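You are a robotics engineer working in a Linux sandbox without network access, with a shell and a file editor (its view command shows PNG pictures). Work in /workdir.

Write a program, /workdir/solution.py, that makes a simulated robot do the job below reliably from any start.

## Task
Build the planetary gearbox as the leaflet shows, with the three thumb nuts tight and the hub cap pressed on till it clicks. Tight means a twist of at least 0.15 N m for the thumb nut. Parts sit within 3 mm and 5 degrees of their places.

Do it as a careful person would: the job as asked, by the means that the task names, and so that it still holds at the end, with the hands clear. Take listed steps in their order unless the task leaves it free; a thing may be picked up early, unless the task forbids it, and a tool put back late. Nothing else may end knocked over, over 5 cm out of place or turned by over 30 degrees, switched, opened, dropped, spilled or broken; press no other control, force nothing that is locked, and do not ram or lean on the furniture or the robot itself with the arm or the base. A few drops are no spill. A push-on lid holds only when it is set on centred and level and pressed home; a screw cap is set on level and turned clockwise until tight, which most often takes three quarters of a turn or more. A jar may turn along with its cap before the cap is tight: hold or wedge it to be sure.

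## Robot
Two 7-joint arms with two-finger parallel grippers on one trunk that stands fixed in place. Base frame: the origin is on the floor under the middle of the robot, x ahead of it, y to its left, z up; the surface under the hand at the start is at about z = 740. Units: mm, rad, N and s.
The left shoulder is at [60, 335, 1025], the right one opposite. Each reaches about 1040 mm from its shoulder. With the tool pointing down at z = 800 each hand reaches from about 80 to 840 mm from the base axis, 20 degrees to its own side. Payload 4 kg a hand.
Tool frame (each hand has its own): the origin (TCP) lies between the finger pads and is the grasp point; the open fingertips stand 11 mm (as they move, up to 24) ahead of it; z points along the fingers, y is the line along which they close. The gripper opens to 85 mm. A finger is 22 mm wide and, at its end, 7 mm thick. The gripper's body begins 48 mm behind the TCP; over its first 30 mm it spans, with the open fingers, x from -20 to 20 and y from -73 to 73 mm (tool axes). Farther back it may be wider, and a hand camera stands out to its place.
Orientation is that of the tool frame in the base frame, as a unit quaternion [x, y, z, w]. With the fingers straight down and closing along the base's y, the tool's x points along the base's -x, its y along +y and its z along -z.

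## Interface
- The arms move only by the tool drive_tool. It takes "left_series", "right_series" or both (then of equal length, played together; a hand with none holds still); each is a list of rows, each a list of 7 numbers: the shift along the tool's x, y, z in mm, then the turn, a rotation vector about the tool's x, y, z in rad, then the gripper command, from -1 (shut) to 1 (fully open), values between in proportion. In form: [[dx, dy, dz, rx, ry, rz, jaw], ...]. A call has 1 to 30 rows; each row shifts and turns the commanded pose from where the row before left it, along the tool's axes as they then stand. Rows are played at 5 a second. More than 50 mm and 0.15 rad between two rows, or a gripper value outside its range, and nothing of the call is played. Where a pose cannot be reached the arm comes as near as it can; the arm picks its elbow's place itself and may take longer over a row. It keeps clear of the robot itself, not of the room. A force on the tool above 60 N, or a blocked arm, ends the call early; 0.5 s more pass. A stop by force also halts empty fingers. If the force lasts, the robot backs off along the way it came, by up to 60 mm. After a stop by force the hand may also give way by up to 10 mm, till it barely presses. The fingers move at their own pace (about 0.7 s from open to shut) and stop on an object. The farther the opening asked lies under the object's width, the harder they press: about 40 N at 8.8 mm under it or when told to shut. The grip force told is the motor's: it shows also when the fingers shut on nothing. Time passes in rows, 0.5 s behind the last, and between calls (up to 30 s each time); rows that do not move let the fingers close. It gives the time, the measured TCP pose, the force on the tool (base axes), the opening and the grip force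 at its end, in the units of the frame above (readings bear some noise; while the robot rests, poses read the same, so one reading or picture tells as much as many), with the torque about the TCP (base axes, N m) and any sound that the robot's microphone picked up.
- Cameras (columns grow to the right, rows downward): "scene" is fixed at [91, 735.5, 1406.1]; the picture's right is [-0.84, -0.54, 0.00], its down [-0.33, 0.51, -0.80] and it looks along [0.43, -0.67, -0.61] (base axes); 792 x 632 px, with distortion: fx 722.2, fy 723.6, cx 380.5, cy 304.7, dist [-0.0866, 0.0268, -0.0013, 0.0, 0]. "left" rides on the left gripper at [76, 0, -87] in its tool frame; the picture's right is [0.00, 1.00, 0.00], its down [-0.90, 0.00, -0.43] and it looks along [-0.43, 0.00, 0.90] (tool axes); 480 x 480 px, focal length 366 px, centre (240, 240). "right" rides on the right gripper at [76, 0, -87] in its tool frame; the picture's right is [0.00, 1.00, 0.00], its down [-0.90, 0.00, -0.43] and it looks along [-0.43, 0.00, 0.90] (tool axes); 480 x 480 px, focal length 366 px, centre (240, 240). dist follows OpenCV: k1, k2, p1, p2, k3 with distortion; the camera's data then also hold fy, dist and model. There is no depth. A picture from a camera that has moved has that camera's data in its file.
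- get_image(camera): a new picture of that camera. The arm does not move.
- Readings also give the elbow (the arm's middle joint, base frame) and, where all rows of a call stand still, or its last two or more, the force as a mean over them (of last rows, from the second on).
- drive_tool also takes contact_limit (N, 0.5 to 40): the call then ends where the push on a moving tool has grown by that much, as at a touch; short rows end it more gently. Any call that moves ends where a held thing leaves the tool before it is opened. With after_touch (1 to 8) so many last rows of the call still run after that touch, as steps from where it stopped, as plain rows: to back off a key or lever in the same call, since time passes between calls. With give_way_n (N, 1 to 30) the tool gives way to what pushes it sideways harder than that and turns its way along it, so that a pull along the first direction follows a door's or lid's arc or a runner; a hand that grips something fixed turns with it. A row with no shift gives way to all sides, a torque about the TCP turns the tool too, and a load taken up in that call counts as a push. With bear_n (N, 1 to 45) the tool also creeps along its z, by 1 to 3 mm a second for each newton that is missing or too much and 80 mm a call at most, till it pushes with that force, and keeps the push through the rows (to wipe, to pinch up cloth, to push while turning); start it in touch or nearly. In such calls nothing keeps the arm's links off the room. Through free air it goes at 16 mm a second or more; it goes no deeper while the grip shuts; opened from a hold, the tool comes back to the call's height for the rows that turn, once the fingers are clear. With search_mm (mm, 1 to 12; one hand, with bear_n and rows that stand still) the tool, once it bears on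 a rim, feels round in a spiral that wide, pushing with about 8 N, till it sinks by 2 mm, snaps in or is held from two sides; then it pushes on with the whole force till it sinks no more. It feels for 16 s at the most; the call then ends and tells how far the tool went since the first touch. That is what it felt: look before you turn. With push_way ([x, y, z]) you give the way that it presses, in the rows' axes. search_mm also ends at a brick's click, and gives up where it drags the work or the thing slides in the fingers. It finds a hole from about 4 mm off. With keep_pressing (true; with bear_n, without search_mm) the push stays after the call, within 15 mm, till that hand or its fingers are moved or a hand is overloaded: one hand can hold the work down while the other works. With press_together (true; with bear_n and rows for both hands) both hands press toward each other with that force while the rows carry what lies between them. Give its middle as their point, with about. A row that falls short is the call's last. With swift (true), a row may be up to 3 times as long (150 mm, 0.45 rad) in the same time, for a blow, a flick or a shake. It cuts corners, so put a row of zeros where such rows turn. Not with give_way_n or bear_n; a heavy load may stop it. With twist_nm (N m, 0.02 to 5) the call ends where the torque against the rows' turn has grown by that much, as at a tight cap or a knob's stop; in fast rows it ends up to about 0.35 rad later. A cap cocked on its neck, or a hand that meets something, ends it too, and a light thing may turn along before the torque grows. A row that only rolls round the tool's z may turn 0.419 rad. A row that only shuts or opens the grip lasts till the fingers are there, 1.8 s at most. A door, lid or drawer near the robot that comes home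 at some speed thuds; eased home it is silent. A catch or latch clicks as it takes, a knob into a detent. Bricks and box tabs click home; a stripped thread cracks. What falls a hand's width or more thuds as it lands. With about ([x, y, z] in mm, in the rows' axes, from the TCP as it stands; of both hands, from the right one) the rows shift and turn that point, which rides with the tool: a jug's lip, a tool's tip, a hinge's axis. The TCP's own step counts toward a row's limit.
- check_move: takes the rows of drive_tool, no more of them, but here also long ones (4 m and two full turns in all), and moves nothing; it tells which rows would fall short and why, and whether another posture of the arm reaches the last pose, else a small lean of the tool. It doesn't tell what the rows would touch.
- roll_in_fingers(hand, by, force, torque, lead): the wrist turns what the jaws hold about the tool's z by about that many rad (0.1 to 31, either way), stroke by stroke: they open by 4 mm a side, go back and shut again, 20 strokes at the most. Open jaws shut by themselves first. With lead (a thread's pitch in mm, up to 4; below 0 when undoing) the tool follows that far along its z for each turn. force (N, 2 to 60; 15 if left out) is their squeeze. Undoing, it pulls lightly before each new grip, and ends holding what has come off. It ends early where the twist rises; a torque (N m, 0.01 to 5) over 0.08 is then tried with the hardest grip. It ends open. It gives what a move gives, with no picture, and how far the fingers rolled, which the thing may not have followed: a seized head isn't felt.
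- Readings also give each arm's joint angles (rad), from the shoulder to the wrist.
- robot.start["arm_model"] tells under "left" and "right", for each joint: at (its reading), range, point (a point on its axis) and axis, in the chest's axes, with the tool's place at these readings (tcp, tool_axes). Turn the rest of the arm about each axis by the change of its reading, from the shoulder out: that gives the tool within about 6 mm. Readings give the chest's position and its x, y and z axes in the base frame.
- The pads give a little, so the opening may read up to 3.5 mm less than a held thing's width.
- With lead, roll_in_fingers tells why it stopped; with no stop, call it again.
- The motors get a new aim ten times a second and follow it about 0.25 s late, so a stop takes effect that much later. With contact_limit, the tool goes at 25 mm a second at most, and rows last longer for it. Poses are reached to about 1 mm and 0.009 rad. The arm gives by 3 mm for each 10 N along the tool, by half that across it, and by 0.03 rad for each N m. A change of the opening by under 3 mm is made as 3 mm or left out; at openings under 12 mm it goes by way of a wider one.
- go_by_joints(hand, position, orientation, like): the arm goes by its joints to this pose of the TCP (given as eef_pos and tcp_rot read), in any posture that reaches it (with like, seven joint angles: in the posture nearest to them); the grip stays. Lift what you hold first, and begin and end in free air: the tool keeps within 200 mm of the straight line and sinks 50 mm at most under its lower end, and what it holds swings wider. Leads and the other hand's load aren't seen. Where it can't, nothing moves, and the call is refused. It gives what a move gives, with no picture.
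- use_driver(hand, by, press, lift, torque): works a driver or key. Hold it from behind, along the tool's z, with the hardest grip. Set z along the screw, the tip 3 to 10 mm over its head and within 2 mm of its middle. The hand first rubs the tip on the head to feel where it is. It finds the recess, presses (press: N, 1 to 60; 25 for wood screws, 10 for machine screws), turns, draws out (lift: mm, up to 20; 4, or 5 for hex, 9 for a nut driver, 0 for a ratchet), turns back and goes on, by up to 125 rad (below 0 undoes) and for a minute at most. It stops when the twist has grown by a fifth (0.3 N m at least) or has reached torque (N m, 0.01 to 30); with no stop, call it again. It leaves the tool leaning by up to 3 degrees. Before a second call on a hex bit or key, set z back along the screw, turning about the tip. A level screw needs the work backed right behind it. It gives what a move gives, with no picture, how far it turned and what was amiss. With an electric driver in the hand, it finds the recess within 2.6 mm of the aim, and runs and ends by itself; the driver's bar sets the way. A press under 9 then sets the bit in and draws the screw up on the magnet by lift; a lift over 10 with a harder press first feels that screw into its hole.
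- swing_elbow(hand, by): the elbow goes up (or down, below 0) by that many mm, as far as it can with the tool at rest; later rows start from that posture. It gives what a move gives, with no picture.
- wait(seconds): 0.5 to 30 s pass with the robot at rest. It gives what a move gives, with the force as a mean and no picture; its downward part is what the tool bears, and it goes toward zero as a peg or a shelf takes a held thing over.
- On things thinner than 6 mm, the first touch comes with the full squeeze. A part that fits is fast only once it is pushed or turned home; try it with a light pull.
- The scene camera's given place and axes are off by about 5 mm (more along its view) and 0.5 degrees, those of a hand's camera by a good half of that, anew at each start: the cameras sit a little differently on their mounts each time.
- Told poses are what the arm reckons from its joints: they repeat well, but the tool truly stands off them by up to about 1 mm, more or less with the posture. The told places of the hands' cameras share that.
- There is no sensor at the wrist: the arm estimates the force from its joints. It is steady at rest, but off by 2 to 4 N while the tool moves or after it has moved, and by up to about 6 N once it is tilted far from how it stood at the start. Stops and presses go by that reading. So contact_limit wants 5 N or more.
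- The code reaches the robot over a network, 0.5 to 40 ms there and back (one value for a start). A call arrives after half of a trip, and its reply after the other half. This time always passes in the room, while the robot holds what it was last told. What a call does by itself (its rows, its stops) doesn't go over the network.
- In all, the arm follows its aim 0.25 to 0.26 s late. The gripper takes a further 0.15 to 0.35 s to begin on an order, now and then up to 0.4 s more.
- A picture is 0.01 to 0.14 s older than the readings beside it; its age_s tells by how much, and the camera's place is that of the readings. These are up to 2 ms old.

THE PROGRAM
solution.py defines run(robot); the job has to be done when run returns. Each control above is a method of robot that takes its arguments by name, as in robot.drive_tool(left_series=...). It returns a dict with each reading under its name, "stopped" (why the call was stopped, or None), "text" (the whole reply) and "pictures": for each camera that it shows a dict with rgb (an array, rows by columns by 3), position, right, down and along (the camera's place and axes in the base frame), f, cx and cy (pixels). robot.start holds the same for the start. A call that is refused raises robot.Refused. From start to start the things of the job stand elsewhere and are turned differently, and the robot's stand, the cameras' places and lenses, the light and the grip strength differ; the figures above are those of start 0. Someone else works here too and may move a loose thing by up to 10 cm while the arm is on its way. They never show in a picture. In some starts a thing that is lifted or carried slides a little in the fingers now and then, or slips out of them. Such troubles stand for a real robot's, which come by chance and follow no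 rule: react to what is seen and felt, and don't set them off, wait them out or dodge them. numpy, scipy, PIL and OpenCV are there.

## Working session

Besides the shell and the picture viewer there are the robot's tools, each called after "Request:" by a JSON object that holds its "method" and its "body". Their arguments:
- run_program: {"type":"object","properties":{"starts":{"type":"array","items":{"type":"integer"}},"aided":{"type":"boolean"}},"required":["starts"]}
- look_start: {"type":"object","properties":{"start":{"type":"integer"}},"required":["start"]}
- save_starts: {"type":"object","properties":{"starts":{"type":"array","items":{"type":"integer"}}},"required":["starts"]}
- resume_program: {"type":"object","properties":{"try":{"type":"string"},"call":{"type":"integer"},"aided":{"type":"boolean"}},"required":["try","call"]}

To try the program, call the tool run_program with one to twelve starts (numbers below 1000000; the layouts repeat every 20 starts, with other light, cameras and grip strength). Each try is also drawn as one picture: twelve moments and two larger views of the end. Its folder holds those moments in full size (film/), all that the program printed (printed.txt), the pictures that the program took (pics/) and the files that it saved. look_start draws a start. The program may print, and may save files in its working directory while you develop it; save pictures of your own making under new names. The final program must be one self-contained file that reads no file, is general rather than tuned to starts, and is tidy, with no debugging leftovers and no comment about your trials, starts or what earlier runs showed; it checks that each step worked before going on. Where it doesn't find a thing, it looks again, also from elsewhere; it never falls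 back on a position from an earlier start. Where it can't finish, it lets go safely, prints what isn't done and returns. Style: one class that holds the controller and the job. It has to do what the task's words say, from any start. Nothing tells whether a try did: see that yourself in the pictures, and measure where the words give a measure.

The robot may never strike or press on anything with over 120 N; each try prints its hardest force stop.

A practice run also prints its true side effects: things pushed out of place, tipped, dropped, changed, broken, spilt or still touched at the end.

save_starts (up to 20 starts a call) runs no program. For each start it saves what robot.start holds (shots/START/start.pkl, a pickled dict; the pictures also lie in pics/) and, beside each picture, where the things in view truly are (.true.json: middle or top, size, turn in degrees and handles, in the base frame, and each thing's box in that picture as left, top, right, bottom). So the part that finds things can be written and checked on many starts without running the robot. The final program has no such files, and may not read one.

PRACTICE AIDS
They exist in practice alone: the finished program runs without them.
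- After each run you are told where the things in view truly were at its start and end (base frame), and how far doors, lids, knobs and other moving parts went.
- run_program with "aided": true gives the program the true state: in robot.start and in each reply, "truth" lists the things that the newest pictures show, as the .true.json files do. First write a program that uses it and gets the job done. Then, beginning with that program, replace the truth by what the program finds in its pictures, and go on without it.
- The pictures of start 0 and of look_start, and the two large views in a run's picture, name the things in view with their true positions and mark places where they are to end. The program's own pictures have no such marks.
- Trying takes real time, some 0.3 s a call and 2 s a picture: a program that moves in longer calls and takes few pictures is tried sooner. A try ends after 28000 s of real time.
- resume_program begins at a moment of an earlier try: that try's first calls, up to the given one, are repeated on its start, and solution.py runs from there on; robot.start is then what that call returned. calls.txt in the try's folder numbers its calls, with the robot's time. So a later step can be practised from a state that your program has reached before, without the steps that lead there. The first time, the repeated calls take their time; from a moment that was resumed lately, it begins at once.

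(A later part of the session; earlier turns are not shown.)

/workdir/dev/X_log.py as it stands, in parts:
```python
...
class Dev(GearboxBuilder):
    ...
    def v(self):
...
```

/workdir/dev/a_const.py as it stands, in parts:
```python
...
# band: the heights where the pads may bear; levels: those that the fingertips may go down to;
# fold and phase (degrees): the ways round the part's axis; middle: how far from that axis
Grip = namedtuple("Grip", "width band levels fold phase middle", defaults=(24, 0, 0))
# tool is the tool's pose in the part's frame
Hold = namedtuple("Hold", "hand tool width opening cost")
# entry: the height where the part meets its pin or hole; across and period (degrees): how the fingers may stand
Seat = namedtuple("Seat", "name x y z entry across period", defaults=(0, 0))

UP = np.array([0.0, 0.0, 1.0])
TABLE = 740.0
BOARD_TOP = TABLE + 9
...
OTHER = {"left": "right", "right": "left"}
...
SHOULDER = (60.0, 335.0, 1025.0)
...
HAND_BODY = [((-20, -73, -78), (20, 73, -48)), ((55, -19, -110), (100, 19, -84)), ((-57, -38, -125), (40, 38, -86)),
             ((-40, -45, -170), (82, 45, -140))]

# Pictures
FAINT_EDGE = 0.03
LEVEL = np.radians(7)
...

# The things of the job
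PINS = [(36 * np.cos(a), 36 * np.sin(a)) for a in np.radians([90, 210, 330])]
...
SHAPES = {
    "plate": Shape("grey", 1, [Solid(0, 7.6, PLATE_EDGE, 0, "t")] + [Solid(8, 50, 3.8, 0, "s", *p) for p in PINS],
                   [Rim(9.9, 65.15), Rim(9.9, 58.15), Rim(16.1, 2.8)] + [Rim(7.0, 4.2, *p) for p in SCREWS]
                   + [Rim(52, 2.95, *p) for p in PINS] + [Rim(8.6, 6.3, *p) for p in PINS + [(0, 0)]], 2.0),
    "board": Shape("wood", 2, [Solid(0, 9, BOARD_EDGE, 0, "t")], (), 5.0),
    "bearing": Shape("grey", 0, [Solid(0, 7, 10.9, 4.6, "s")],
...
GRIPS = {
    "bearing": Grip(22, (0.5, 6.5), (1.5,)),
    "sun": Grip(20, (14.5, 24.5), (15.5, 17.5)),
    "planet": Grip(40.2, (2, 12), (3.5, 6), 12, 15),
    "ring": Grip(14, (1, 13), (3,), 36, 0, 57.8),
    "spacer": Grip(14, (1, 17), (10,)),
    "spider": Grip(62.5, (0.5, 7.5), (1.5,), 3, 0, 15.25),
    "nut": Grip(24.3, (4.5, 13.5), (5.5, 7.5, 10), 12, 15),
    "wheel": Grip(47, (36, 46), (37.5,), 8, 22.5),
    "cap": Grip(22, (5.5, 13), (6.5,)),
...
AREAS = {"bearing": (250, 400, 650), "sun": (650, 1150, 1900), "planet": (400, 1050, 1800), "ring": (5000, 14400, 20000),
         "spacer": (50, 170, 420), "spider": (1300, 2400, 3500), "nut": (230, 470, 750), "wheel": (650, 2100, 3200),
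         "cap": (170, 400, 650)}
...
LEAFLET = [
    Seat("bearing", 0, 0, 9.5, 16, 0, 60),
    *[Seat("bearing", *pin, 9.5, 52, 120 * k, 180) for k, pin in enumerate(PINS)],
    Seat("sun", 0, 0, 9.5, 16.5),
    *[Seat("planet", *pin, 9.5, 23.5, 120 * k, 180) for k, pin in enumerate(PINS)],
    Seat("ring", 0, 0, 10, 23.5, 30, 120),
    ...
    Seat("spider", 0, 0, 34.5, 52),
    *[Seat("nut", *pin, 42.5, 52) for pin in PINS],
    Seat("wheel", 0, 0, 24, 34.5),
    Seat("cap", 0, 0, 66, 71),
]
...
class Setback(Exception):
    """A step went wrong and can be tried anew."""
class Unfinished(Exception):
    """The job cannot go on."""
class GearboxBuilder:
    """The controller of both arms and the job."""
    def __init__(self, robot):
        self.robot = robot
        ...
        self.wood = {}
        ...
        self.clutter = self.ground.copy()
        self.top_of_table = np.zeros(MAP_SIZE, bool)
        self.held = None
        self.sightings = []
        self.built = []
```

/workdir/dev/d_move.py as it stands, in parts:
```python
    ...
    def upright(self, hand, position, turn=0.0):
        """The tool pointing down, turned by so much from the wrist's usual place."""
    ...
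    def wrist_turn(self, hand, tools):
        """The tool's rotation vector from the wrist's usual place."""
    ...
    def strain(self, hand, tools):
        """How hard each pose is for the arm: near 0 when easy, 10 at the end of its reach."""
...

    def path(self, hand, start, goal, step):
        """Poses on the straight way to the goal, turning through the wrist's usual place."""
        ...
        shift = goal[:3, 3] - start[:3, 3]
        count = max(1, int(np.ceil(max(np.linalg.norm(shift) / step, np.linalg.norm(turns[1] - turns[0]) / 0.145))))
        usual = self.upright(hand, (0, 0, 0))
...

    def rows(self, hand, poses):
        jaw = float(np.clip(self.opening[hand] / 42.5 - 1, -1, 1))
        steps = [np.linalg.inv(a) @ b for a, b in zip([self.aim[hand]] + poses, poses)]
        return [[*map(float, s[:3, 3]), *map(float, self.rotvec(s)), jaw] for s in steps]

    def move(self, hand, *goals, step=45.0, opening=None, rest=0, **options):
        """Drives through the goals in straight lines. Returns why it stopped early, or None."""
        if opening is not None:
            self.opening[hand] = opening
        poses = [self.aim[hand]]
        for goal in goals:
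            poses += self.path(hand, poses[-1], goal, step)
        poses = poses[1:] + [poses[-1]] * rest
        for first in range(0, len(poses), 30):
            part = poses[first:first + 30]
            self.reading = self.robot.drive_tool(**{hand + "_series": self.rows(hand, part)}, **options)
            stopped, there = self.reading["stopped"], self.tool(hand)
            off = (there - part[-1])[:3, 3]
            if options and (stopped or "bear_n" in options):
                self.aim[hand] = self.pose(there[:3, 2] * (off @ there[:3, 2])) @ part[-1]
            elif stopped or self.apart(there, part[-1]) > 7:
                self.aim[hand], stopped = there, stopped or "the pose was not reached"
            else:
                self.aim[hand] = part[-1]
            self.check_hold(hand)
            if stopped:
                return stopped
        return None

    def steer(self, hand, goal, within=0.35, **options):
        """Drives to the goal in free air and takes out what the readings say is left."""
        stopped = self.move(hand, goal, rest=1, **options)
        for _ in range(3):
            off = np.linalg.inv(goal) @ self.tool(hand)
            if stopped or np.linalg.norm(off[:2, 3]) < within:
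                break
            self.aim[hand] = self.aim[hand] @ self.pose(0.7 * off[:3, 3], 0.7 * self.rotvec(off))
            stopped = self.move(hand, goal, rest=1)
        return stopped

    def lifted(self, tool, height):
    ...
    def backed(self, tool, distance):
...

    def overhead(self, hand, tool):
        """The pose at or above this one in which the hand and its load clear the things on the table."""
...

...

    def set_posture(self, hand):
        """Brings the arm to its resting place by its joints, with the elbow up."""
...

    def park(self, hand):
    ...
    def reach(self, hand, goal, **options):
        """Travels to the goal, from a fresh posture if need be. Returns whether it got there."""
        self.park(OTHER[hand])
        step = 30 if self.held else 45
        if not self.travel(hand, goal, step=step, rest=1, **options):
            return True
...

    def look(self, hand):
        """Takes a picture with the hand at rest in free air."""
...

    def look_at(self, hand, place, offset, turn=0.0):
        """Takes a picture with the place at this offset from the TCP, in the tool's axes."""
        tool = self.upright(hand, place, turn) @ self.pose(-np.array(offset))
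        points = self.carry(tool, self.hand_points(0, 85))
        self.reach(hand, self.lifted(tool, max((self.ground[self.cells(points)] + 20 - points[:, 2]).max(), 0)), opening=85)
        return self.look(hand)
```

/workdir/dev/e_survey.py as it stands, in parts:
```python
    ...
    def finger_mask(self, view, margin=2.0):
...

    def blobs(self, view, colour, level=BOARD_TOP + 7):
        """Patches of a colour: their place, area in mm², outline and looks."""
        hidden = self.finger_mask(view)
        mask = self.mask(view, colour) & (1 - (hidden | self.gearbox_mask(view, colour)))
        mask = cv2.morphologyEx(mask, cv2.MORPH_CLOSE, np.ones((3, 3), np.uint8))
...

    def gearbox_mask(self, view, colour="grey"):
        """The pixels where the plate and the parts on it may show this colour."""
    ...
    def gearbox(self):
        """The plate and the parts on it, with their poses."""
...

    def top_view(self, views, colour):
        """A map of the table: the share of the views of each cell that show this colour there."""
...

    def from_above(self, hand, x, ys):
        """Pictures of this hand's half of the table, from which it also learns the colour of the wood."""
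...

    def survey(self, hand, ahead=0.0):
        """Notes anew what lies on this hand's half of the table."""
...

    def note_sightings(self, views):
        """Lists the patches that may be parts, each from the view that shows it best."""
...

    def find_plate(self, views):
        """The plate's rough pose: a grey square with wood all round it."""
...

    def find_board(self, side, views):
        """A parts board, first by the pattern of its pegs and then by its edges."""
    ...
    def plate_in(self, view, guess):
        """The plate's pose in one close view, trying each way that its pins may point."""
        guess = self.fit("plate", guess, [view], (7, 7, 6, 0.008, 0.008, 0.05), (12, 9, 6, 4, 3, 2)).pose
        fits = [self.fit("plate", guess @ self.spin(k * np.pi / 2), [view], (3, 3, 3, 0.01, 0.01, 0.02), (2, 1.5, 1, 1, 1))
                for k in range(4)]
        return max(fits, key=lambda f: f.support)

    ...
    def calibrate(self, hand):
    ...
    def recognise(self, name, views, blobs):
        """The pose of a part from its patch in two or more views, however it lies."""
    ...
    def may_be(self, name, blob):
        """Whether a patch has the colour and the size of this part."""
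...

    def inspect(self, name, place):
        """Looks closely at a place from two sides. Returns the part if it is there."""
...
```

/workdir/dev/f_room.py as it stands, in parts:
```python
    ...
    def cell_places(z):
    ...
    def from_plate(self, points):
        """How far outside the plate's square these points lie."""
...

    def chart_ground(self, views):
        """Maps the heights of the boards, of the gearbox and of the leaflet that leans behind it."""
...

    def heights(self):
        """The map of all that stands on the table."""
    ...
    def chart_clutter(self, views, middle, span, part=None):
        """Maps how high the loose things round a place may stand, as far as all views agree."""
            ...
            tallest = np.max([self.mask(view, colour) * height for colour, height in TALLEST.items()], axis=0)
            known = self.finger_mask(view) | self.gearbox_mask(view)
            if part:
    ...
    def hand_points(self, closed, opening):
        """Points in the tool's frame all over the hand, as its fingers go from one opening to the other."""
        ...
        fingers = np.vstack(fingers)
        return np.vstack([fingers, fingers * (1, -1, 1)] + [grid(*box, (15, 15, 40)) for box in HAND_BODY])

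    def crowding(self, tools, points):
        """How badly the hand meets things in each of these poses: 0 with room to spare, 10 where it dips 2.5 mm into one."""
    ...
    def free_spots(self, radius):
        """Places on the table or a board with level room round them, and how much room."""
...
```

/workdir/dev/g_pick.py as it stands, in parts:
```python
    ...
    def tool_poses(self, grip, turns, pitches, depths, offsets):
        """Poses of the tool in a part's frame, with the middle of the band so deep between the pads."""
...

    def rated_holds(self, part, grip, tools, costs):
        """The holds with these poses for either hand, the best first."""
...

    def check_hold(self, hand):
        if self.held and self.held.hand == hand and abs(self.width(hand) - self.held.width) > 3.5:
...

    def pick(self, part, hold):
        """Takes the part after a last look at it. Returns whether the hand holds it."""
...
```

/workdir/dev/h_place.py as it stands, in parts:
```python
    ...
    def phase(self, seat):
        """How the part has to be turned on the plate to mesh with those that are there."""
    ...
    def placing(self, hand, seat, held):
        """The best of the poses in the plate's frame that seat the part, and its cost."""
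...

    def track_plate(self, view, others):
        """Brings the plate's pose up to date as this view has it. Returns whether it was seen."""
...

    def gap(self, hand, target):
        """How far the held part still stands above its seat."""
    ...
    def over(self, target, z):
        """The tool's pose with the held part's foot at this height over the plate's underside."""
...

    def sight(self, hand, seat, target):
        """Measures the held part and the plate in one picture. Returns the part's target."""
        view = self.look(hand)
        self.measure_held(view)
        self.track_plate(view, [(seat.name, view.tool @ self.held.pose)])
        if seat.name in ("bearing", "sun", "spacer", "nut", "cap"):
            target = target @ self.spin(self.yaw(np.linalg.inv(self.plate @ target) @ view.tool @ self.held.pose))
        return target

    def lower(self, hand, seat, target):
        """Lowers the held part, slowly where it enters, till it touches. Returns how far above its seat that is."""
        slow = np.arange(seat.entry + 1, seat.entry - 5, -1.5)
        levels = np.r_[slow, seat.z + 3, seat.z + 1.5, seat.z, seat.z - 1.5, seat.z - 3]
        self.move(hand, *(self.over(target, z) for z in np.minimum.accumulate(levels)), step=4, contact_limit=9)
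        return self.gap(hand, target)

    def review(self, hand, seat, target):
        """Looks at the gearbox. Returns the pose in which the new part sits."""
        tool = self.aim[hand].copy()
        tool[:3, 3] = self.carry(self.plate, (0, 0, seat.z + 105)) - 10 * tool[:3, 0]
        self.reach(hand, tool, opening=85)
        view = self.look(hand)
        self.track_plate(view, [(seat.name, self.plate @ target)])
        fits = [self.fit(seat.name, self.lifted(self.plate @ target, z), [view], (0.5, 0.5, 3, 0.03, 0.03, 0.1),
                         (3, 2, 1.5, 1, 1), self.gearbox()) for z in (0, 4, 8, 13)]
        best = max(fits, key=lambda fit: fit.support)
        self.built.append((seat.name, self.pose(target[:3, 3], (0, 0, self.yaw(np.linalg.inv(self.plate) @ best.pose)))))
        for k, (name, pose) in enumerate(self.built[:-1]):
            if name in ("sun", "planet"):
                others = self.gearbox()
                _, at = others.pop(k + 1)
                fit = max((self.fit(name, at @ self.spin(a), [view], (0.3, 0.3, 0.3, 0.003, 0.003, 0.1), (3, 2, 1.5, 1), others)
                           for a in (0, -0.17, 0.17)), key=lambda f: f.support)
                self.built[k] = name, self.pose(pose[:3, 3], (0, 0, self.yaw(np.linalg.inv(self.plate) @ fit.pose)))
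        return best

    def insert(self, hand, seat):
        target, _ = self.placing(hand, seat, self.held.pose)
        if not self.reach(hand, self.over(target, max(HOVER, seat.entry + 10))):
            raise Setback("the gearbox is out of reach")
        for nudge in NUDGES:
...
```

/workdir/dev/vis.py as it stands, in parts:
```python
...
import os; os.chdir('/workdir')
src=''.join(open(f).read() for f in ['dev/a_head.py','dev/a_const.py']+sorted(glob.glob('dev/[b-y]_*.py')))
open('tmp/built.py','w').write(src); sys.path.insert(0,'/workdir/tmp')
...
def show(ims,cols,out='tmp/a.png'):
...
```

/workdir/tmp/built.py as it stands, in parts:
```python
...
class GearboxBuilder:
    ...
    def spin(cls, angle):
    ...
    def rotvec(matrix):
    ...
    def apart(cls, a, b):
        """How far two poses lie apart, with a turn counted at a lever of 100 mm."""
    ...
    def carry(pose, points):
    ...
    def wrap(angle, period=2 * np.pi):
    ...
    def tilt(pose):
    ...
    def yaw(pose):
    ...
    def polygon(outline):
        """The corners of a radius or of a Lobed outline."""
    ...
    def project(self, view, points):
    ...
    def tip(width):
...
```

View /workdir/tmp/a.png

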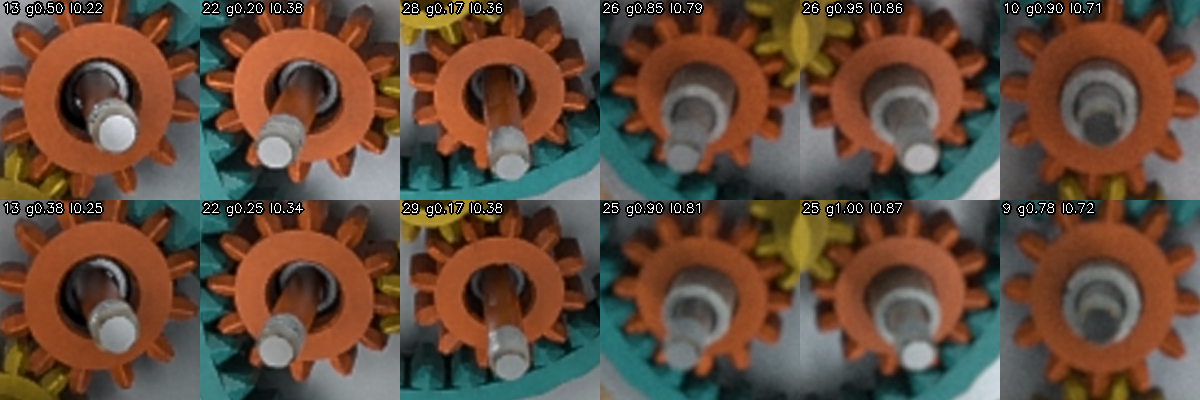

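```bash
cd /workdir; cp -r dev tmp/dev_before_full; python3 - <<'E'
import re
def sub(f,a,b,n=1):
    s=open(f).read(); assert s.count(a)>=1,(f,a); open(f,'w').write(s.replace(a,b,n))
def between(f,a,b,new):
    s=open(f).read(); i=s.index(a); j=s.index(b,i) if b else len(s); open(f,'w').write(s[:i]+new+s[j:])

f='dev/a_const.py'
sub(f,'''# fold and phase (degrees): the ways round the part's axis; middle: how far from that axis
Grip = namedtuple("Grip", "width band levels fold phase middle", defaults=(24, 0, 0))''',
'''# fold and phase (degrees): the ways round the part's axis; middle: how far from that axis;
# ledge: the height of what stands out under the band
Grip = namedtuple("Grip", "width band levels fold phase middle ledge", defaults=(24, 0, 0, -np.inf))''')
sub(f,'''# entry: the height''','''# goal is the pose to which the part is carried: its seat, or else a better place on the table
Plan = namedtuple("Plan", "cost hold goal seats")
# entry: the height''')
sub(f,'''Seat = namedtuple("Seat", "name x y z entry across period", defaults=(0, 0))''',
'''# play: how far above its seat the part may stand when it is let go
Seat = namedtuple("Seat", "name x y z entry across period play", defaults=(0, 0, 3.0))''')
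sub(f,'''             ((-40, -45, -170), (82, 45, -140))]''','''             ((-40, -45, -170), (82, 45, -140))]
WRIST = ((-50, -50, -370), (50, 50, -170))''')
between(f,'# Pictures\n','# The things of the job','''# Pictures and maps
FAINT_EDGE = 0.03
SEEN = 0.35  # the least support of a shape that is really there
MAP_CORNER, MAP_CELL, MAP_SIZE = np.array([150.0, -700.0]), 2.0, (400, 700)

# Handling
TRIES = 10
LEVEL = np.radians(7)
APPROACH = 36.0
HOVER = 64.0
NUDGES = ((0, 0), (0, 0), (0.7, 0), (-0.7, 0), (0, 0.7), (0, -0.7), (1.4, 0), (-1.4, 0))
WRIGGLES = {"planet": (0.12, -0.24, -0.12, 0.48, -0.24), "ring": (0.04, -0.08, -0.04, 0.16, -0.08), "wheel": (0.14,) * 9}
THREAD_PITCH = 1.25
STROKE = np.radians(210)
TIGHT = 0.15  # N m
NUT_PRESS, CAP_PRESS = 48.0, 32.0  # N

''')
sub(f,'"sun": Grip(20, (14.5, 24.5), (15.5, 17.5)),','"sun": Grip(20, (14.5, 24.5), (15.5, 17.5), ledge=14.5),')
sub(f,'Grip(62.5,','Grip(63.5,')
sub(f,'Grip(24.3, (4.5, 13.5), (5.5, 7.5, 10), 12, 15)','Grip(25, (4.5, 13.5), (5.5, 7.5))')
sub(f,'Grip(47, (36, 46), (37.5,), 8, 22.5)','Grip(50, (36, 46), (37.5,))')
sub(f,'Seat("nut", *pin, 42.5, 52) for','Seat("nut", *pin, 42.8, 52, play=8.2) for')
sub(f,'Seat("cap", 0, 0, 66, 71)','Seat("cap", 0, 0, 66.5, 71)')
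sub(f,'''        self.top_of_table = np.zeros(MAP_SIZE, bool)
        self.held = None
        self.sightings = []
        self.built = []
''','''        self.top_of_table = np.ones(MAP_SIZE, bool)
        self.sightings = []
        self.built = []
        self.working = "left"
        self.held = None
        self.bad_grasps = []
        self.clicked = False
''')

f='dev/d_move.py'
sub(f,'def path(self, hand, start, goal, step):','def path(self, hand, start, goal, step, turn_step=0.145):')
sub(f,'turns[0]) / 0.145))))','turns[0]) / turn_step))))')
between(f,'    def rows(self','    def steer(','''    def rows(self, hand, poses):
        jaw = float(np.clip(self.opening[hand] / 42.5 - 1, -1, 1))
        steps = [np.linalg.inv(a) @ b for a, b in zip([self.aim[hand]] + poses, poses)]
        return {hand + "_series": [np.r_[s[:3, 3], self.rotvec(s), jaw].round(6).tolist() for s in steps]}

    def within_reach(self, hand, *goals):
        """Whether the arm can go through these poses."""
        self.park(OTHER[hand])
        poses = [self.aim[hand]]
        for goal in goals:
            poses += self.path(hand, poses[-1], goal, 400, 1.0)
        return "fall short" not in self.robot.check_move(**self.rows(hand, poses[1:]))["text"]

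    def drive(self, hand, poses, **options):
        """Plays one row for each pose. Returns why the call stopped early, or None."""
        self.reading = self.robot.drive_tool(**self.rows(hand, poses), **options)
        self.aim[hand] = poses[-1]
        self.clicked |= bool(self.reading.get("heard"))
        return self.reading["stopped"]

    def move(self, hand, *goals, step=45.0, opening=None, rest=0, **options):
        """Drives through the goals in straight lines. Returns why it stopped early, or None."""
        if opening is not None:
            self.opening[hand] = opening
        poses = [self.aim[hand]]
        for goal in goals:
            poses += self.path(hand, poses[-1], goal, step)
        poses = poses[1:] + [poses[-1]] * rest
        for first in range(0, len(poses), 30):
            stopped = self.drive(hand, poses[first:first + 30], **options)
            there, aim = self.tool(hand), self.aim[hand]
            if stopped and "is now the measured one" in stopped:
                self.aim[hand] = there
            elif options and (stopped or "bear_n" in options):
                self.aim[hand] = self.pose(there[:3, 2] * ((there - aim)[:3, 3] @ there[:3, 2])) @ aim
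            elif stopped or self.apart(there, aim) > 7:
                self.aim[hand], stopped = there, stopped or "the pose was not reached"
            self.check_hold(hand)
            if stopped:
                return stopped
        return None

''')
between(f,'    def overhead(self','    def set_posture(','''    def rise(self, hand, tool):
        """How far this pose has to rise for the hand and its load to clear the things on the table."""
        points = self.hand_points(0, 0)
        if self.held and self.held.hand == hand:
            points = np.vstack([points, self.carry(self.held.pose, np.vstack(self.models[self.held.name].hulls))])
        tallest = max([TABLE + 52] + [TABLE + pose[2, 3] + self.models[name].height for name, pose in self.built])
        return tallest + 12 - self.carry(tool, points)[:, 2].min()

    def travel(self, hand, goal, **options):
        """Goes to the goal by way of a safe height. Returns why it could not, or None."""
        ends = (self.aim[hand], goal)
        height = max(tool[2, 3] + self.rise(hand, tool) for tool in [ends[0]] + self.path(hand, *ends, np.inf, 0.3))
        ways = [self.lifted(end, height - end[2, 3]) for end in ends if height > end[2, 3] + 1]
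        return self.move(hand, *ways, goal, **options)

''')
sub(f,'''        self.park(OTHER[hand])
        step = 30''','''        self.park(OTHER[hand])
        self.working = hand
        step = 30''')
between(f,'    def look_at(self',None,'''    def look_at(self, hand, place, offset, turn=0.0):
        """Takes a picture with the place at this offset from the TCP, in the tool's axes."""
        tool = self.upright(hand, place, turn) @ self.pose(-np.array(offset))
        points = self.carry(tool, self.hand_points(0, 85))
        needed = (self.ground[self.cells(points)] + 20 - points[:, 2]).max()
        self.reach(hand, self.lifted(tool, np.clip(needed, 0, 80)), opening=85)
        return self.look(hand)

    def nearer_hand(self, place):
        """The hand that best points down on this place; the one at work, if it does about as well."""
        return min(SIDE, key=lambda hand: self.strain(hand, self.upright(hand, place)) + 2 * (hand != self.working))
''')

f='dev/e_survey.py'
sub(f,'''        hidden = self.finger_mask(view)
        mask = self.mask''','''        hidden = self.finger_mask(view) | self.off_table(view)
        mask = self.mask''')
sub(f,'''    def blobs(self''','''    def off_table(self, view):
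        """The pixels that show the floor, a wall or the leaflet."""
        camera = self.camera(view)
        pixels = np.dstack(np.meshgrid(*map(np.arange, view.light.shape[::-1])))
        ways = (pixels - view.centre) / view.focal @ camera[:3, :2].T + camera[:3, 2]
        cells = self.cells(camera[:3, 3] + ways * (camera[2, 3] - TABLE) / np.maximum(-ways[..., 2:], 0.01))
        return (~self.top_of_table | (self.ground > BOARD_TOP + 1))[cells].astype(np.uint8)

    def blobs(self''')
between(f,'    def top_view(','    def from_above(','''    def wood_map(self, views):
        """Maps of the table: the share of the views of each cell that show wood there, and whether any shows it."""
        places = self.cell_places(TABLE + 7)
        shown, seen = np.zeros((2, *MAP_SIZE), np.float32)
        for view in views:
            grid = self.project(view, places).astype(np.float32)
            clear = 1 - self.finger_mask(view, 5)
            seen += cv2.remap(clear, grid, None, cv2.INTER_NEAREST)
            shown += cv2.remap(self.mask(view, "wood") & clear & (view.light > 50), grid, None, cv2.INTER_NEAREST)
        return shown / np.maximum(seen, 1), np.minimum(seen, 1)

''')
between(f,'    def survey(','    def note_sightings(','''    def overview(self, hand, ahead=0.0):
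        y = SIDE[hand] * self.plate[1, 3]
        return self.from_above(hand, np.clip(self.plate[0, 3] - 70 + ahead, 330, 590), (y - 60, y + 100, y + 260, y + 400))

    def survey(self, views):
        """Notes anew what lies on the half of the table that these views show."""
        self.sightings = [s for s in self.sightings if s.hand != views[0].hand] + self.note_sightings(views)
        self.chart_clutter(views, views[2].tool[:3, 3], np.array([330, 380]))

''')
between(f,'    def find_plate(','    def find_board(','''    def find_plate(self):
        """Looks for the plate from above, as a square with wood all round it, and notes its rough pose."""
        radius = np.hypot(*np.mgrid[-62:63, -62:63]) * MAP_CELL
        inside, outside = radius < 76, (radius > 110) & (radius < 124)
        for x, y in ((500, 0), (420, 120), (590, 120)):
            views = self.from_above("right", x, (y,)) + self.from_above("left", x, (y,))
            wood, seen = self.wood_map(views)
            score = cv2.filter2D(seen - wood, -1, inside / inside.sum()) + cv2.filter2D(wood, -1, 1.5 * outside / outside.sum())
            middle = np.array(np.unravel_index(score.argmax(), MAP_SIZE)) * MAP_CELL + MAP_CORNER
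            view = min(views, key=lambda v: np.linalg.norm(self.project(v, np.r_[middle, TABLE]) - v.centre + (0, 70)))
            fit = max((self.fit("plate", self.pose((*middle, TABLE), (0, 0, angle)), [view], (9, 9, 3, 0.005, 0.005, 0.15),
                                (9, 6, 4, 3, 2, 1.5, 1, 1)) for angle in np.radians(np.arange(0, 90, 10))), key=lambda f: f.support)
            fit = self.plate_in(self.look_at(self.nearer_hand(fit.pose[:3, 3] + 150 * UP), fit.pose[:3, 3], (-10, 0, 170)), fit.pose)
            if fit.support > SEEN + 0.05:
                self.plate = fit.pose
                return
        raise Unfinished("the plate was not found")

''')
sub(f,'''        fits = [self.fit("plate", guess @ self.spin(k * np.pi / 2), [view], (3, 3, 3, 0.01, 0.01, 0.02), (2, 1.5, 1, 1, 1))
                for k in range(4)]
''','''        fits = [self.fit("plate", pose, [view], (3, 3, 3, 0.01, 0.01, 0.02), (2, 1.5, 1, 1, 1),
                         [(name, pose @ at) for name, at in self.built])
                for pose in (guess @ self.spin(k * np.pi / 2) for k in range(4))]
''')
between(f,'    def inspect(',None,'''    def inspect(self, name, place, within=30.0):
        """Looks closely at a place from two sides. Returns the part if it is there."""
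        hand = self.nearer_hand(place + 110 * UP)
        offsets = ((30, -35, 170), (-25, 35, 170)) if name == "ring" else ((55, -30, 95), (0, 35, 95))
        views, blobs = [], []
        for offset in offsets:
            views.append(self.look_at(hand, place, offset))
            found = [b for b in self.blobs(views[-1], SHAPES[name].colour) if self.may_be(name, b)]
            blobs.append(min(found, key=lambda b: np.linalg.norm(b.place - place), default=None))
            if blobs[-1] is None or np.linalg.norm(blobs[-1].place - place) > within:
                return None
        fit, overlap = self.recognise(name, views, blobs)
        if fit.support < 0.43 or overlap < 0.5:
            return None
        part = SimpleNamespace(name=name, pose=fit.pose, support=fit.support)
        self.chart_clutter(views, place, 90, part)
        return part

    def locate(self, name):
        """Finds a loose part of this kind, and looks over the table again where it is not as noted."""
        def doubt(blob):
            unlike = {"spacer": blob.bright < 0.9, "cap": blob.bright < 0.9, "bearing": blob.dark < 0.1}.get(name, 0)
            return abs(np.log(blob.area / AREAS[name][1])) + unlike + 0.7 * (not blob.whole) + 0.7 * (blob.hand != first)

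        first = "left" if name in ("bearing", "sun", "planet", "spacer") else "right"
        rounds = [(None, 0, 1.2), (first, 0, 1.5), (OTHER[first], 0, 9)]
        for hand, ahead, most_doubt in rounds + [(hand, ahead, 9) for ahead in (-110, 90) for hand in (first, OTHER[first])]:
            if hand:
                self.survey(self.overview(hand, ahead))
            for blob in sorted((b for b in self.sightings if self.may_be(name, b) and doubt(b) < most_doubt), key=doubt):
                if name not in blob.not_a:
                    part = self.inspect(name, blob.place)
                    near = [b for b in self.sightings if b.colour == blob.colour and np.linalg.norm(b.place - blob.place) < 15]
                    for other in near:
                        other.not_a |= set(SHAPES) if part else {name}
                    if part:
                        return part
        raise Unfinished(f"no {name} was found")
''')

f='dev/f_room.py'
between(f,'    def chart_ground(','    def heights(','''    def chart_table(self, wood, seen):
        """Maps where the table's top is, and takes what lies beyond its ends for walls."""
        rows = wood.sum(1) > 0.35 * seen.sum(1)
        front = rows & (self.cell_places(TABLE)[:, 0, 0] < self.plate[0, 3] - 90)
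        columns = wood[front].sum(0) > 0.35 * seen[front].sum(0)
        self.top_of_table = np.outer(rows, columns)
        self.ground[:, ~columns] = TABLE + 600

    def chart_ground(self, wood):
        """Maps the heights of the boards and of the leaflet that leans behind the plate."""
        places = self.cell_places(TABLE)
        off_boards = np.min([(np.abs(self.carry(np.linalg.inv(board), places)[..., :2]) - (145, 135)).max(2)
                             for board in self.boards], axis=0)
        behind = (wood < 0.7) & (places[..., 0] > self.plate[0, 3] + 60) & (self.from_plate(places) > 10) & (off_boards > 45)
        behind &= self.ground == TABLE
        behind = np.maximum.accumulate(cv2.morphologyEx(behind.astype(np.uint8), cv2.MORPH_OPEN, np.ones((3, 3), np.uint8)))
        behind = cv2.morphologyEx(behind, cv2.MORPH_CLOSE, np.ones((1, 61), np.uint8))
        self.ground = np.maximum(self.ground, TABLE + 2 * MAP_CELL * cv2.distanceTransform(behind, cv2.DIST_L2, 3))
        self.ground[off_boards < 0] = BOARD_TOP

''')
sub(f,'known = self.finger_mask(view) | self.gearbox_mask(view)','known = self.finger_mask(view) | self.gearbox_mask(view) | self.off_table(view)')
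sub(f,'''        return np.vstack([fingers, fingers * (1, -1, 1)] + [grid(*box, (15, 15, 40)) for box in HAND_BODY])
''','''        body = [grid(*box, (15, 15, 40)) for box in HAND_BODY] + [grid(*WRIST, (50, 50, 100))]
        return np.vstack([fingers, fingers * (1, -1, 1)] + body)
''')

f='dev/g_pick.py'
between(f,'    def rated_holds(','    def check_hold(','''    def rated_holds(self, part, tools, costs):
        """The holds with these poses for either hand, the best first."""
        width, world = GRIPS[part.name].width, part.pose @ tools
        strains = {hand: np.maximum(self.strain(hand, world), self.strain(hand, self.backed(world, APPROACH))) for hand in SIDE}
        costs = costs + sum(8.0 * (np.linalg.norm((world - bad)[:, :3] * (40, 40, 40, 1), axis=(1, 2)) < 25) for bad in self.bad_grasps)
        rough = costs + self.crowding(world, self.tip_corners(width + 7))
        holds = []
        for hand in SIDE:
            keep = np.argsort(rough + strains[hand])[:300]
            for spare, cost in ((13, 0), (7, 1.5)):
                points = self.hand_points(width, width + spare)
                total = cost + self.crowding(world[keep], points) + 0.5 * self.crowding(self.backed(world[keep], 15), points)
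                holds += [Hold(hand, tools[k], width, width + spare, c + costs[k] + strains[hand][k]) for k, c in zip(keep, total)]
        return sorted(holds, key=lambda hold: hold.cost)

    def tip_corners(self, width):
        return np.array([(x, y, self.tip(width)) for x in (-11, 11) for y in (-width / 2 - 3, width / 2 + 3)])

    def straight_holds(self, part):
        """Holds along the part's axis, with which it can go straight into the gearbox."""
        grip = GRIPS[part.name]
        turns = np.radians(grip.phase + 360 / grip.fold * np.arange(grip.fold if grip.middle else grip.fold // 2))
        offsets = (0,) if grip.middle or part.name == "nut" else (0, -3, 3)
        tools = self.tool_poses(grip, turns, (0,), np.mean(grip.band) - np.array(grip.levels), offsets)
        aside = np.abs((tools[:, :3, 0] * tools[:, :3, 3]).sum(1))
        return self.rated_holds(part, tools, 0.6 * aside + 0.4 * (tools[:, 2, 3] - tools[:, 2, 3].min()))

    def slanted_holds(self, part, lean):
        """Holds at any slant, with which the part can be set down upright (lean 0) or on its side (a right angle)."""
        grip, model = GRIPS[part.name], self.models[part.name]
        turns = np.radians(grip.phase + 360 / grip.fold * np.arange(grip.fold))
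        pitches = lean + np.radians((0, 12, 24, 34, 43, 51, 58))
        tools = self.tool_poses(grip, turns, pitches, np.arange(-2, 9.0, 2), np.arange(-8, 9.0, 2))
        back = np.linalg.inv(tools)
        band = back[:, None, :3, 3] + back[:, None, :3, 2] * (np.arange(*grip.band) + 0.5)[:, None]
        bite = ((np.abs(band[..., 0]) < 10) & (band[..., 2] < self.tip(grip.width) - 1)).sum(1)
        corners = tools[:, None, :3, 3] + self.tip_corners(grip.width) @ np.swapaxes(tools[:, :3, :3], 1, 2)
        if lean:
            down = tools[:, :2, 2] / np.linalg.norm(tools[:, :2, 2], axis=1, keepdims=True)
            over_table = model.radius - (corners[..., :2] * down[:, None]).sum(2).max(1)
        else:
            over_table = corners[..., 2].min(1)
        slant = np.arccos(np.clip(-tools[:, 2, 2], -1, 1)) - lean
        costs = 8 * np.exp(-bite / 2.5) + 1.2 * np.maximum(1.5 - over_table, 0) + 2.5 * slant ** 2
        sound = (bite >= 3) & (over_table > -3) & (corners[..., 2].min(1) > grip.ledge + 0.5)
        return self.rated_holds(part, tools[sound], costs[sound])

    def set_down(self, hand, name, held, lean=0.0, onward=None):
        """The best pose in which to leave a part on the table, and its cost.

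        held is its pose in the hand, and onward what it costs each hand to seat it afterwards.
        """
        model, tool = self.models[name], np.linalg.inv(held)
        axis = np.cross(tool[:3, 2], UP)
        axis /= np.linalg.norm(axis) + 1e-9
        pitch = np.arccos(np.clip(-tool[2, 2], -1, 1))
        again = self.pose(model.middle, axis * (lean / 2 - pitch)) @ self.pose(-model.middle) @ tool
        resting = self.pose((0, 0, model.radius if lean else model.middle[2]), -lean * axis) @ self.pose(-model.middle)
        spots, room = self.free_spots(model.radius + 4)
        poses = np.array([self.spin(turn) @ resting for turn in np.radians(np.arange(0, 360, 30))])[:, None].repeat(len(spots), 1)
        poses[..., :3, 3] += spots
        costs = (6 * np.exp((model.radius - room) / 18) + np.zeros(poses.shape[:2])).ravel()
        poses = poses.reshape(-1, 4, 4)
        costs += np.maximum(self.strain(hand, poses @ tool), self.strain(hand, self.lifted(poses @ tool, 60)))
        costs += np.min([self.strain(other, poses @ again @ self.spin(flip)) + (onward or {}).get(other, 0)
                         for other in SIDE for flip in (0, np.pi)], axis=0)
        keep = np.argsort(costs)[:80]
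        width = GRIPS[name].width
        costs = costs[keep] + self.crowding(self.lifted(poses[keep] @ tool, 5), self.hand_points(width, width + 10))
        return poses[keep[costs.argmin()]], costs.min()

    def plans(self, part, seat):
        """The ways to bring the part to its seat, or first to a better place, the best first."""
        def best(holds, count):
            return [hold for hand in SIDE for hold in [h for h in holds if h.hand == hand][:count]]

        plans = []
        if self.tilt(part.pose) < LEVEL:
            for hold in best(self.straight_holds(part), 16):
                target, cost = self.placing(hold.hand, seat, np.linalg.inv(hold.tool))
                plans.append(Plan(hold.cost + cost, hold, self.plate @ target, True))
        if min((plan.cost for plan in plans), default=np.inf) > 8:
            grip = GRIPS[part.name]
            tools = self.tool_poses(grip, np.radians([grip.phase]), (0,), (np.mean(grip.band) - grip.levels[0],), (0,))
            onward = {hand: min(self.placing(hand, seat, np.linalg.inv(tool))[1] for tool in tools) for hand in SIDE}
            for lean, extra in ((0, 6), (np.pi / 2, 18)):
                if lean and self.tilt(part.pose) < 1.7:
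                    break
                for hold in best(self.slanted_holds(part, lean), 24)[::3]:
                    goal, cost = self.set_down(hold.hand, part.name, np.linalg.inv(hold.tool), lean, onward)
                    plans.append(Plan(hold.cost + cost + extra, hold, goal, False))
        return sorted(plans, key=lambda plan: plan.cost)

    def choose_plan(self, part, seat):
        """The best plan that the arm can follow."""
        for plan in self.plans(part, seat):
            hand, grasp, release = plan.hold.hand, part.pose @ plan.hold.tool, plan.goal @ plan.hold.tool
            above = self.lifted(release, max(TABLE + HOVER - plan.goal[2, 3], 15))
            if self.within_reach(hand, self.backed(grasp, APPROACH), grasp, self.lifted(grasp, 60), above, release):
                return plan
        self.set_posture("left")
        self.set_posture("right")
        raise Setback(f"the {part.name} is out of reach")

''')
between(f,'    def pick(self',None,'''    def touch_limit(self, hand):
        """The push that ends a careful move, before it would shift a held part in the fingers."""
        return float(np.clip(0.3 * self.reading[hand + "_grasp_force"], 7, 9)) if self.held else 9.0

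    def pick(self, part, hold):
        """Takes the part after a last look at it. Returns whether the hand holds it."""
        hand = hold.hand
        self.bad_grasps.append(part.pose @ hold.tool)
        if not self.reach(hand, self.backed(part.pose @ hold.tool, APPROACH), opening=hold.opening):
            return False
        fit = self.fit(part.name, part.pose, [self.look(hand)], (1, 1, 0.2, 0.005, 0.005, 0.03), (3, 2, 1.5, 1))
        if fit.support < 0.65 * part.support:
            return False
        tool = fit.pose @ hold.tool
        if not self.move(hand, self.backed(tool, APPROACH - 3), tool, step=6, contact_limit=self.touch_limit(hand)):
            self.move(hand, opening=max(hold.width - 12, 0), rest=1)
        if abs(self.width(hand) - hold.width) > 3:
            self.let_go(hand, hold.opening)
            return False
        self.bad_grasps.pop()
        self.held = SimpleNamespace(hand=hand, name=part.name, width=hold.width, pose=np.linalg.inv(self.tool(hand)) @ fit.pose)
        self.held.pose[1, 3] = np.linalg.inv(hold.tool)[1, 3]
        around = np.linalg.norm(self.cell_places(0)[..., :2] - part.pose[:2, 3], axis=2) < self.models[part.name].radius + 6
        self.clutter[around] = TABLE + 20
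        self.move(hand, self.lifted(tool, 8), self.lifted(tool, 24), step=8)
        return True

    def let_go(self, hand, opening):
        self.held = None
        self.move(hand, opening=opening, rest=1)
        self.move(hand, self.backed(self.aim[hand], 10), self.backed(self.aim[hand], APPROACH), step=20)

    def measure_held(self, view):
        """Brings the held part's pose in the hand up to date, also where it has slid in the fingers."""
        name, guess = self.held.name, view.tool @ self.held.pose
        best = self.fit(name, guess, [view], (1, 0.5, 0.3, 0.005, 0.01, 0.1), (4, 3, 2, 1.5, 1, 1), frame=view.tool)
        slid = max((self.fit(name, self.lifted(guess, z), [view], (1, 0.5, 3, 0.01, 0.15, 0.1), (6, 4, 3, 2, 1.5, 1, 1),
                             frame=view.tool) for z in (-7, -3, 0, 3)), key=lambda fit: fit.support)
        if slid.support > 1.12 * best.support:
            best = slid
        if best.support < SEEN - 0.05:
            raise Setback(f"the {name} does not lie well in the fingers")
        self.held.pose = np.linalg.inv(view.tool) @ best.pose
        return best

    def put_down(self, hand, goal):
        """Sets the held part down in this pose, by feel."""
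        if self.reach(hand, self.lifted(goal @ np.linalg.inv(self.held.pose), 20)):
            tool = goal @ np.linalg.inv(self.held.pose)
            self.move(hand, *(self.lifted(tool, z) for z in (6, 4, 2, 0.5, -1, -2.5, -4)), step=4, contact_limit=7)
            self.let_go(hand, self.held.width + 10)
        else:
            raise Setback("the free place is out of reach")
''')

f='dev/h_place.py'
between(f,'    def track_plate(','    def gap(','''    def track_plate(self, view, others=()):
        """Brings the plate's pose up to date as this view has it. Returns whether it was seen."""
        others = self.gearbox()[1:] + list(others)
        fit = self.fit("plate", self.plate, [view], (1.5, 1.5, 0.7, 0.002, 0.002, 0.01), (4, 3, 2, 1.5, 1, 1), others)
        if fit.support < 0.55:
            wide = self.fit("plate", self.plate, [view], (6, 6, 0.7, 0.002, 0.002, 0.08), (14, 10, 7, 5, 3, 2, 1.5, 1, 1), others)
            fit = max(fit, wide, key=lambda f: f.support)
        if fit.support > SEEN + 0.05:
            self.plate = fit.pose
        return fit.support > SEEN + 0.05

''')
between(f,'    def sight(self',None,'''    def sight(self, hand, seat, target):
        """Measures the held part and the plate in one picture. Returns the part's target."""
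        view = self.look(hand)
        self.measure_held(view)
        if not self.track_plate(view, [(seat.name, view.tool @ self.held.pose)]):
            raise Setback("the plate is not where it was")
        if seat.name not in ("planet", "ring", "spider"):
            target = target @ self.spin(self.yaw(np.linalg.inv(self.plate @ target) @ view.tool @ self.held.pose))
        return target

    def lower(self, hand, seat, target):
        """Lowers the held part till it touches, slowly where it enters and where it ends."""
        levels = np.r_[np.arange(seat.entry + 1, seat.entry - 5, -1.5), seat.z + np.arange(7.5, -4, -1.5)]
        levels = np.unique(levels[levels < seat.z + self.gap(hand, target)].round(1))[::-1]
        self.move(hand, *(self.over(target, z) for z in levels), step=4, contact_limit=self.touch_limit(hand))

    def wriggle(self, hand, seat, target):
        """Turns a toothed part under a light push till it drops in."""
        stuck = self.gap(hand, target)
        for angle in WRIGGLES.get(seat.name, ()):
            target = target @ self.spin(angle)
            self.move(hand, self.over(target, seat.z + self.gap(hand, target)), rest=2, bear_n=6)
            if self.gap(hand, target) < stuck - 2.5:
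                return self.lower(hand, seat, target)

    def insert(self, hand, seat):
        """Brings the held part to its seat and leaves it there."""
        target, _ = self.placing(hand, seat, self.held.pose)
        if seat.name == "nut":
            target = target @ self.spin(self.stroke_start(hand, seat) - self.wrist_turn(hand, self.over(target, HOVER))[2])
        if not self.reach(hand, self.over(target, max(HOVER, seat.entry + 10))):
            raise Setback("the gearbox is out of reach")
        for attempt, nudge in enumerate(NUDGES):
            target = self.sight(hand, seat, target)
            aim = self.pose(self.plate[:3, :3].T @ self.tool(hand)[:3, :3] @ (*nudge, 0)) @ target
            if not attempt:
                self.move(hand, self.over(aim, max(HOVER - 6, seat.entry + 3)))
            self.steer(hand, self.over(aim, seat.entry + 3), step=5, contact_limit=self.touch_limit(hand))
            self.lower(hand, seat, aim)
            if self.gap(hand, target) > seat.play and (attempt or seat.name == "wheel"):
                self.wriggle(hand, seat, aim)
            if self.gap(hand, target) < seat.play and self.gap(hand, self.sight(hand, seat, target)) < seat.play + 0.7:
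                break
            self.move(hand, self.lifted(self.aim[hand], seat.entry + 5 - seat.z - self.gap(hand, target)), step=5, rest=1)
        else:
            raise Setback(f"the {seat.name} does not go home")
        width, self.held = self.held.width, None
        if seat.name == "nut":
            self.stroke(hand, STROKE)
        self.let_go(hand, width + 8)

    def view_seat(self, seat):
        """A picture of the gearbox from above this seat. The plate is found anew if it has moved."""
        for _ in range(3):
            place = self.carry(self.plate, (seat.x, seat.y, seat.z))
            hand = self.nearer_hand(place + 95 * UP)
            turn = np.clip(self.wrist_turn(hand, self.aim[hand])[2], -1.2, 1.2)
            view = self.look_at(hand, place, (-10, 0, 95), turn)
            if self.track_plate(view):
                return view
            self.find_plate()
        raise Unfinished("the plate could not be measured")

    def follow_gears(self, view):
        """Notes how the sun and the planets are turned."""
        for k, (name, pose) in enumerate(self.built):
            if name in ("sun", "planet"):
                others = self.gearbox()
                _, at = others.pop(k + 1)
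                fit = max((self.fit(name, at @ self.spin(a), [view], (0.3, 0.3, 0.3, 0.003, 0.003, 0.1), (3, 2, 1.5, 1), others)
                           for a in (0, -0.17, 0.17)), key=lambda f: f.support)
                self.built[k] = name, self.pose(pose[:3, 3], (0, 0, self.yaw(np.linalg.inv(self.plate) @ fit.pose)))

    def review(self, seat):
        """Looks whether the part sits in its seat, and notes it as built if so. Returns it if it is stuck above."""
        def support(fit):
            if seat.name != "spacer":
                return fit.support
            top = self.carry(fit.pose, np.c_[self.polygon(5.8), np.full(72, 18)])
            column, row = self.project(view, top).round().astype(int).clip(0, len(view.light) - 1).T
            return fit.support * min(self.mask(view, "grey")[row, column].mean() / 0.7, 1) ** 2

        view = self.view_seat(seat)
        turns = {"sun": (0, 0.17, 0.35), "planet": (0, 0.17, 0.35), "ring": (0, 0.06, 0.12), "nut": (0, 0.17, 0.35),
                 "wheel": (0, 0.2, 0.4, 0.6)}.get(seat.name, (0,))
        fits = [self.fit(seat.name, self.plate @ self.pose((seat.x, seat.y, z), (0, 0, self.phase(seat) + turn)), [view],
                         (0.5, 0.5, 2, 0.03, 0.03, 0.1), (3, 2, 1.5, 1, 1), self.gearbox())
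                for z in np.arange(seat.z, seat.entry + 4, 3.5) for turn in turns]
        best = max(fits, key=support)
        seated = max((f for f in fits if f.pose[2, 3] - self.plate[2, 3] < seat.z + seat.play + 0.5), key=support, default=None)
        if seated and support(seated) > max(SEEN, 0.85 * support(best)):
            self.built.append((seat.name, self.pose((seat.x, seat.y, seat.z), (0, 0, self.yaw(np.linalg.inv(self.plate) @ seated.pose)))))
            best = None
        self.follow_gears(view)
        if best and support(best) > SEEN + 0.1:
            return SimpleNamespace(name=seat.name, pose=best.pose, support=best.support)
        return None
''')
E
cat > dev/i_fasten.py <<'E'

    # ------------------------------------------------------------------ the nuts and the cap

    def stroke_start(self, hand, seat):
        """The wrist's turn from which it can make a whole clockwise stroke over this seat."""
        x, y, _ = self.carry(self.plate, (seat.x, seat.y, 0)) - np.array(SHOULDER) * (1, SIDE[hand], 1)
        return min(np.arctan2(y, x) + SIDE[hand] * 0.85 + STROKE / 2, 2.6)

    def roll(self, hand, angle):
        """Turns the tool about its own axis, clockwise as seen from behind it."""
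        count = int(abs(angle) / 0.41) + 1
        if self.drive(hand, [self.aim[hand] @ self.spin(angle * (k + 1) / count) for k in range(count)]):
            self.aim[hand] = self.tool(hand)
            raise Setback("the wrist was stopped")

    def stroke(self, hand, angle):
        """Turns the nut between the fingers with a grip so light that it slips before the plate would turn."""
        self.opening[hand] = GRIPS["nut"].width - 2.5
        self.drive(hand, [self.aim[hand], self.lifted(self.aim[hand], -0.2 - THREAD_PITCH * angle / (4 * np.pi))])
        self.roll(hand, angle)

    def watch_nut(self, hand):
        """Measures the newest nut on its pin. Returns its height and its turn on the plate."""
        view, (_, nut) = self.look(hand), self.built[-1]
        if not self.track_plate(view):
            raise Setback("the plate is not where it was")
        best = max((self.fit("nut", self.plate @ nut @ self.pose((0, 0, z), (0, 0, turn)), [view], (0.2, 0.2, 1.5, 0.005, 0.005, 0.2),
                             (3, 2, 1.5, 1, 1)) for z in (-1, 2, 5) for turn in (0, 0.17, 0.35)), key=lambda fit: fit.support)
        if best.support < SEEN:
            raise Setback("the nut is not seen on its pin")
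        seen = np.linalg.inv(self.plate) @ best.pose
        self.built[-1] = "nut", self.pose((*nut[:2, 3], seen[2, 3]), (0, 0, self.yaw(seen)))
        return seen[2, 3], self.yaw(seen)

    def over_seat(self, hand, seat, z, width, turn):
        """The tool's pose on the seat's axis, with its fingertips at this height over the plate's underside."""
        return self.upright(hand, self.carry(self.plate, (seat.x, seat.y, z + self.tip(width))), turn)

    def run_down(self, hand, seat):
        """Spins the nut down its thread, stroke by stroke, till it has all but reached the spider."""
        grip, turn = GRIPS["nut"], self.stroke_start(hand, seat)
        if not self.reach(hand, self.over_seat(hand, seat, HOVER + 8, grip.width, turn), opening=grip.width + 8):
            raise Setback("the nut is out of reach")
        for _ in range(18):
            z, _ = self.watch_nut(hand)
            angle = (z - seat.z - 0.5) / THREAD_PITCH * 2 * np.pi
            if angle < 0.4:
                return
            if self.steer(hand, self.over_seat(hand, seat, z + grip.levels[0], grip.width, turn), 0.6, step=5, contact_limit=9):
                raise Setback("the fingers touch something beside the nut")
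            self.stroke(hand, min(angle, STROKE))
            self.move(hand, opening=grip.width + 8, rest=1)
            self.roll(hand, -min(angle, STROKE))
            if angle < STROKE:
                return
        raise Unfinished("a nut does not go down its thread")

    def press_on(self, hand, tool, force):
        """Sets the shut fingertips on what lies just under this pose, and presses with the force."""
        self.move(hand, self.lifted(self.aim[hand], max(tool[2, 3] + 6 - self.aim[hand][2, 3], 0)), step=8)
        self.move(hand, self.lifted(tool, 6), rest=1)
        self.move(hand, opening=0, rest=1)
        self.steer(hand, self.lifted(tool, 2))
        unloaded = self.reading[hand + "_force"][2]
        for _ in range(9):
            missing = force - (self.reading[hand + "_force"][2] - unloaded)
            if missing < 2.5:
                return
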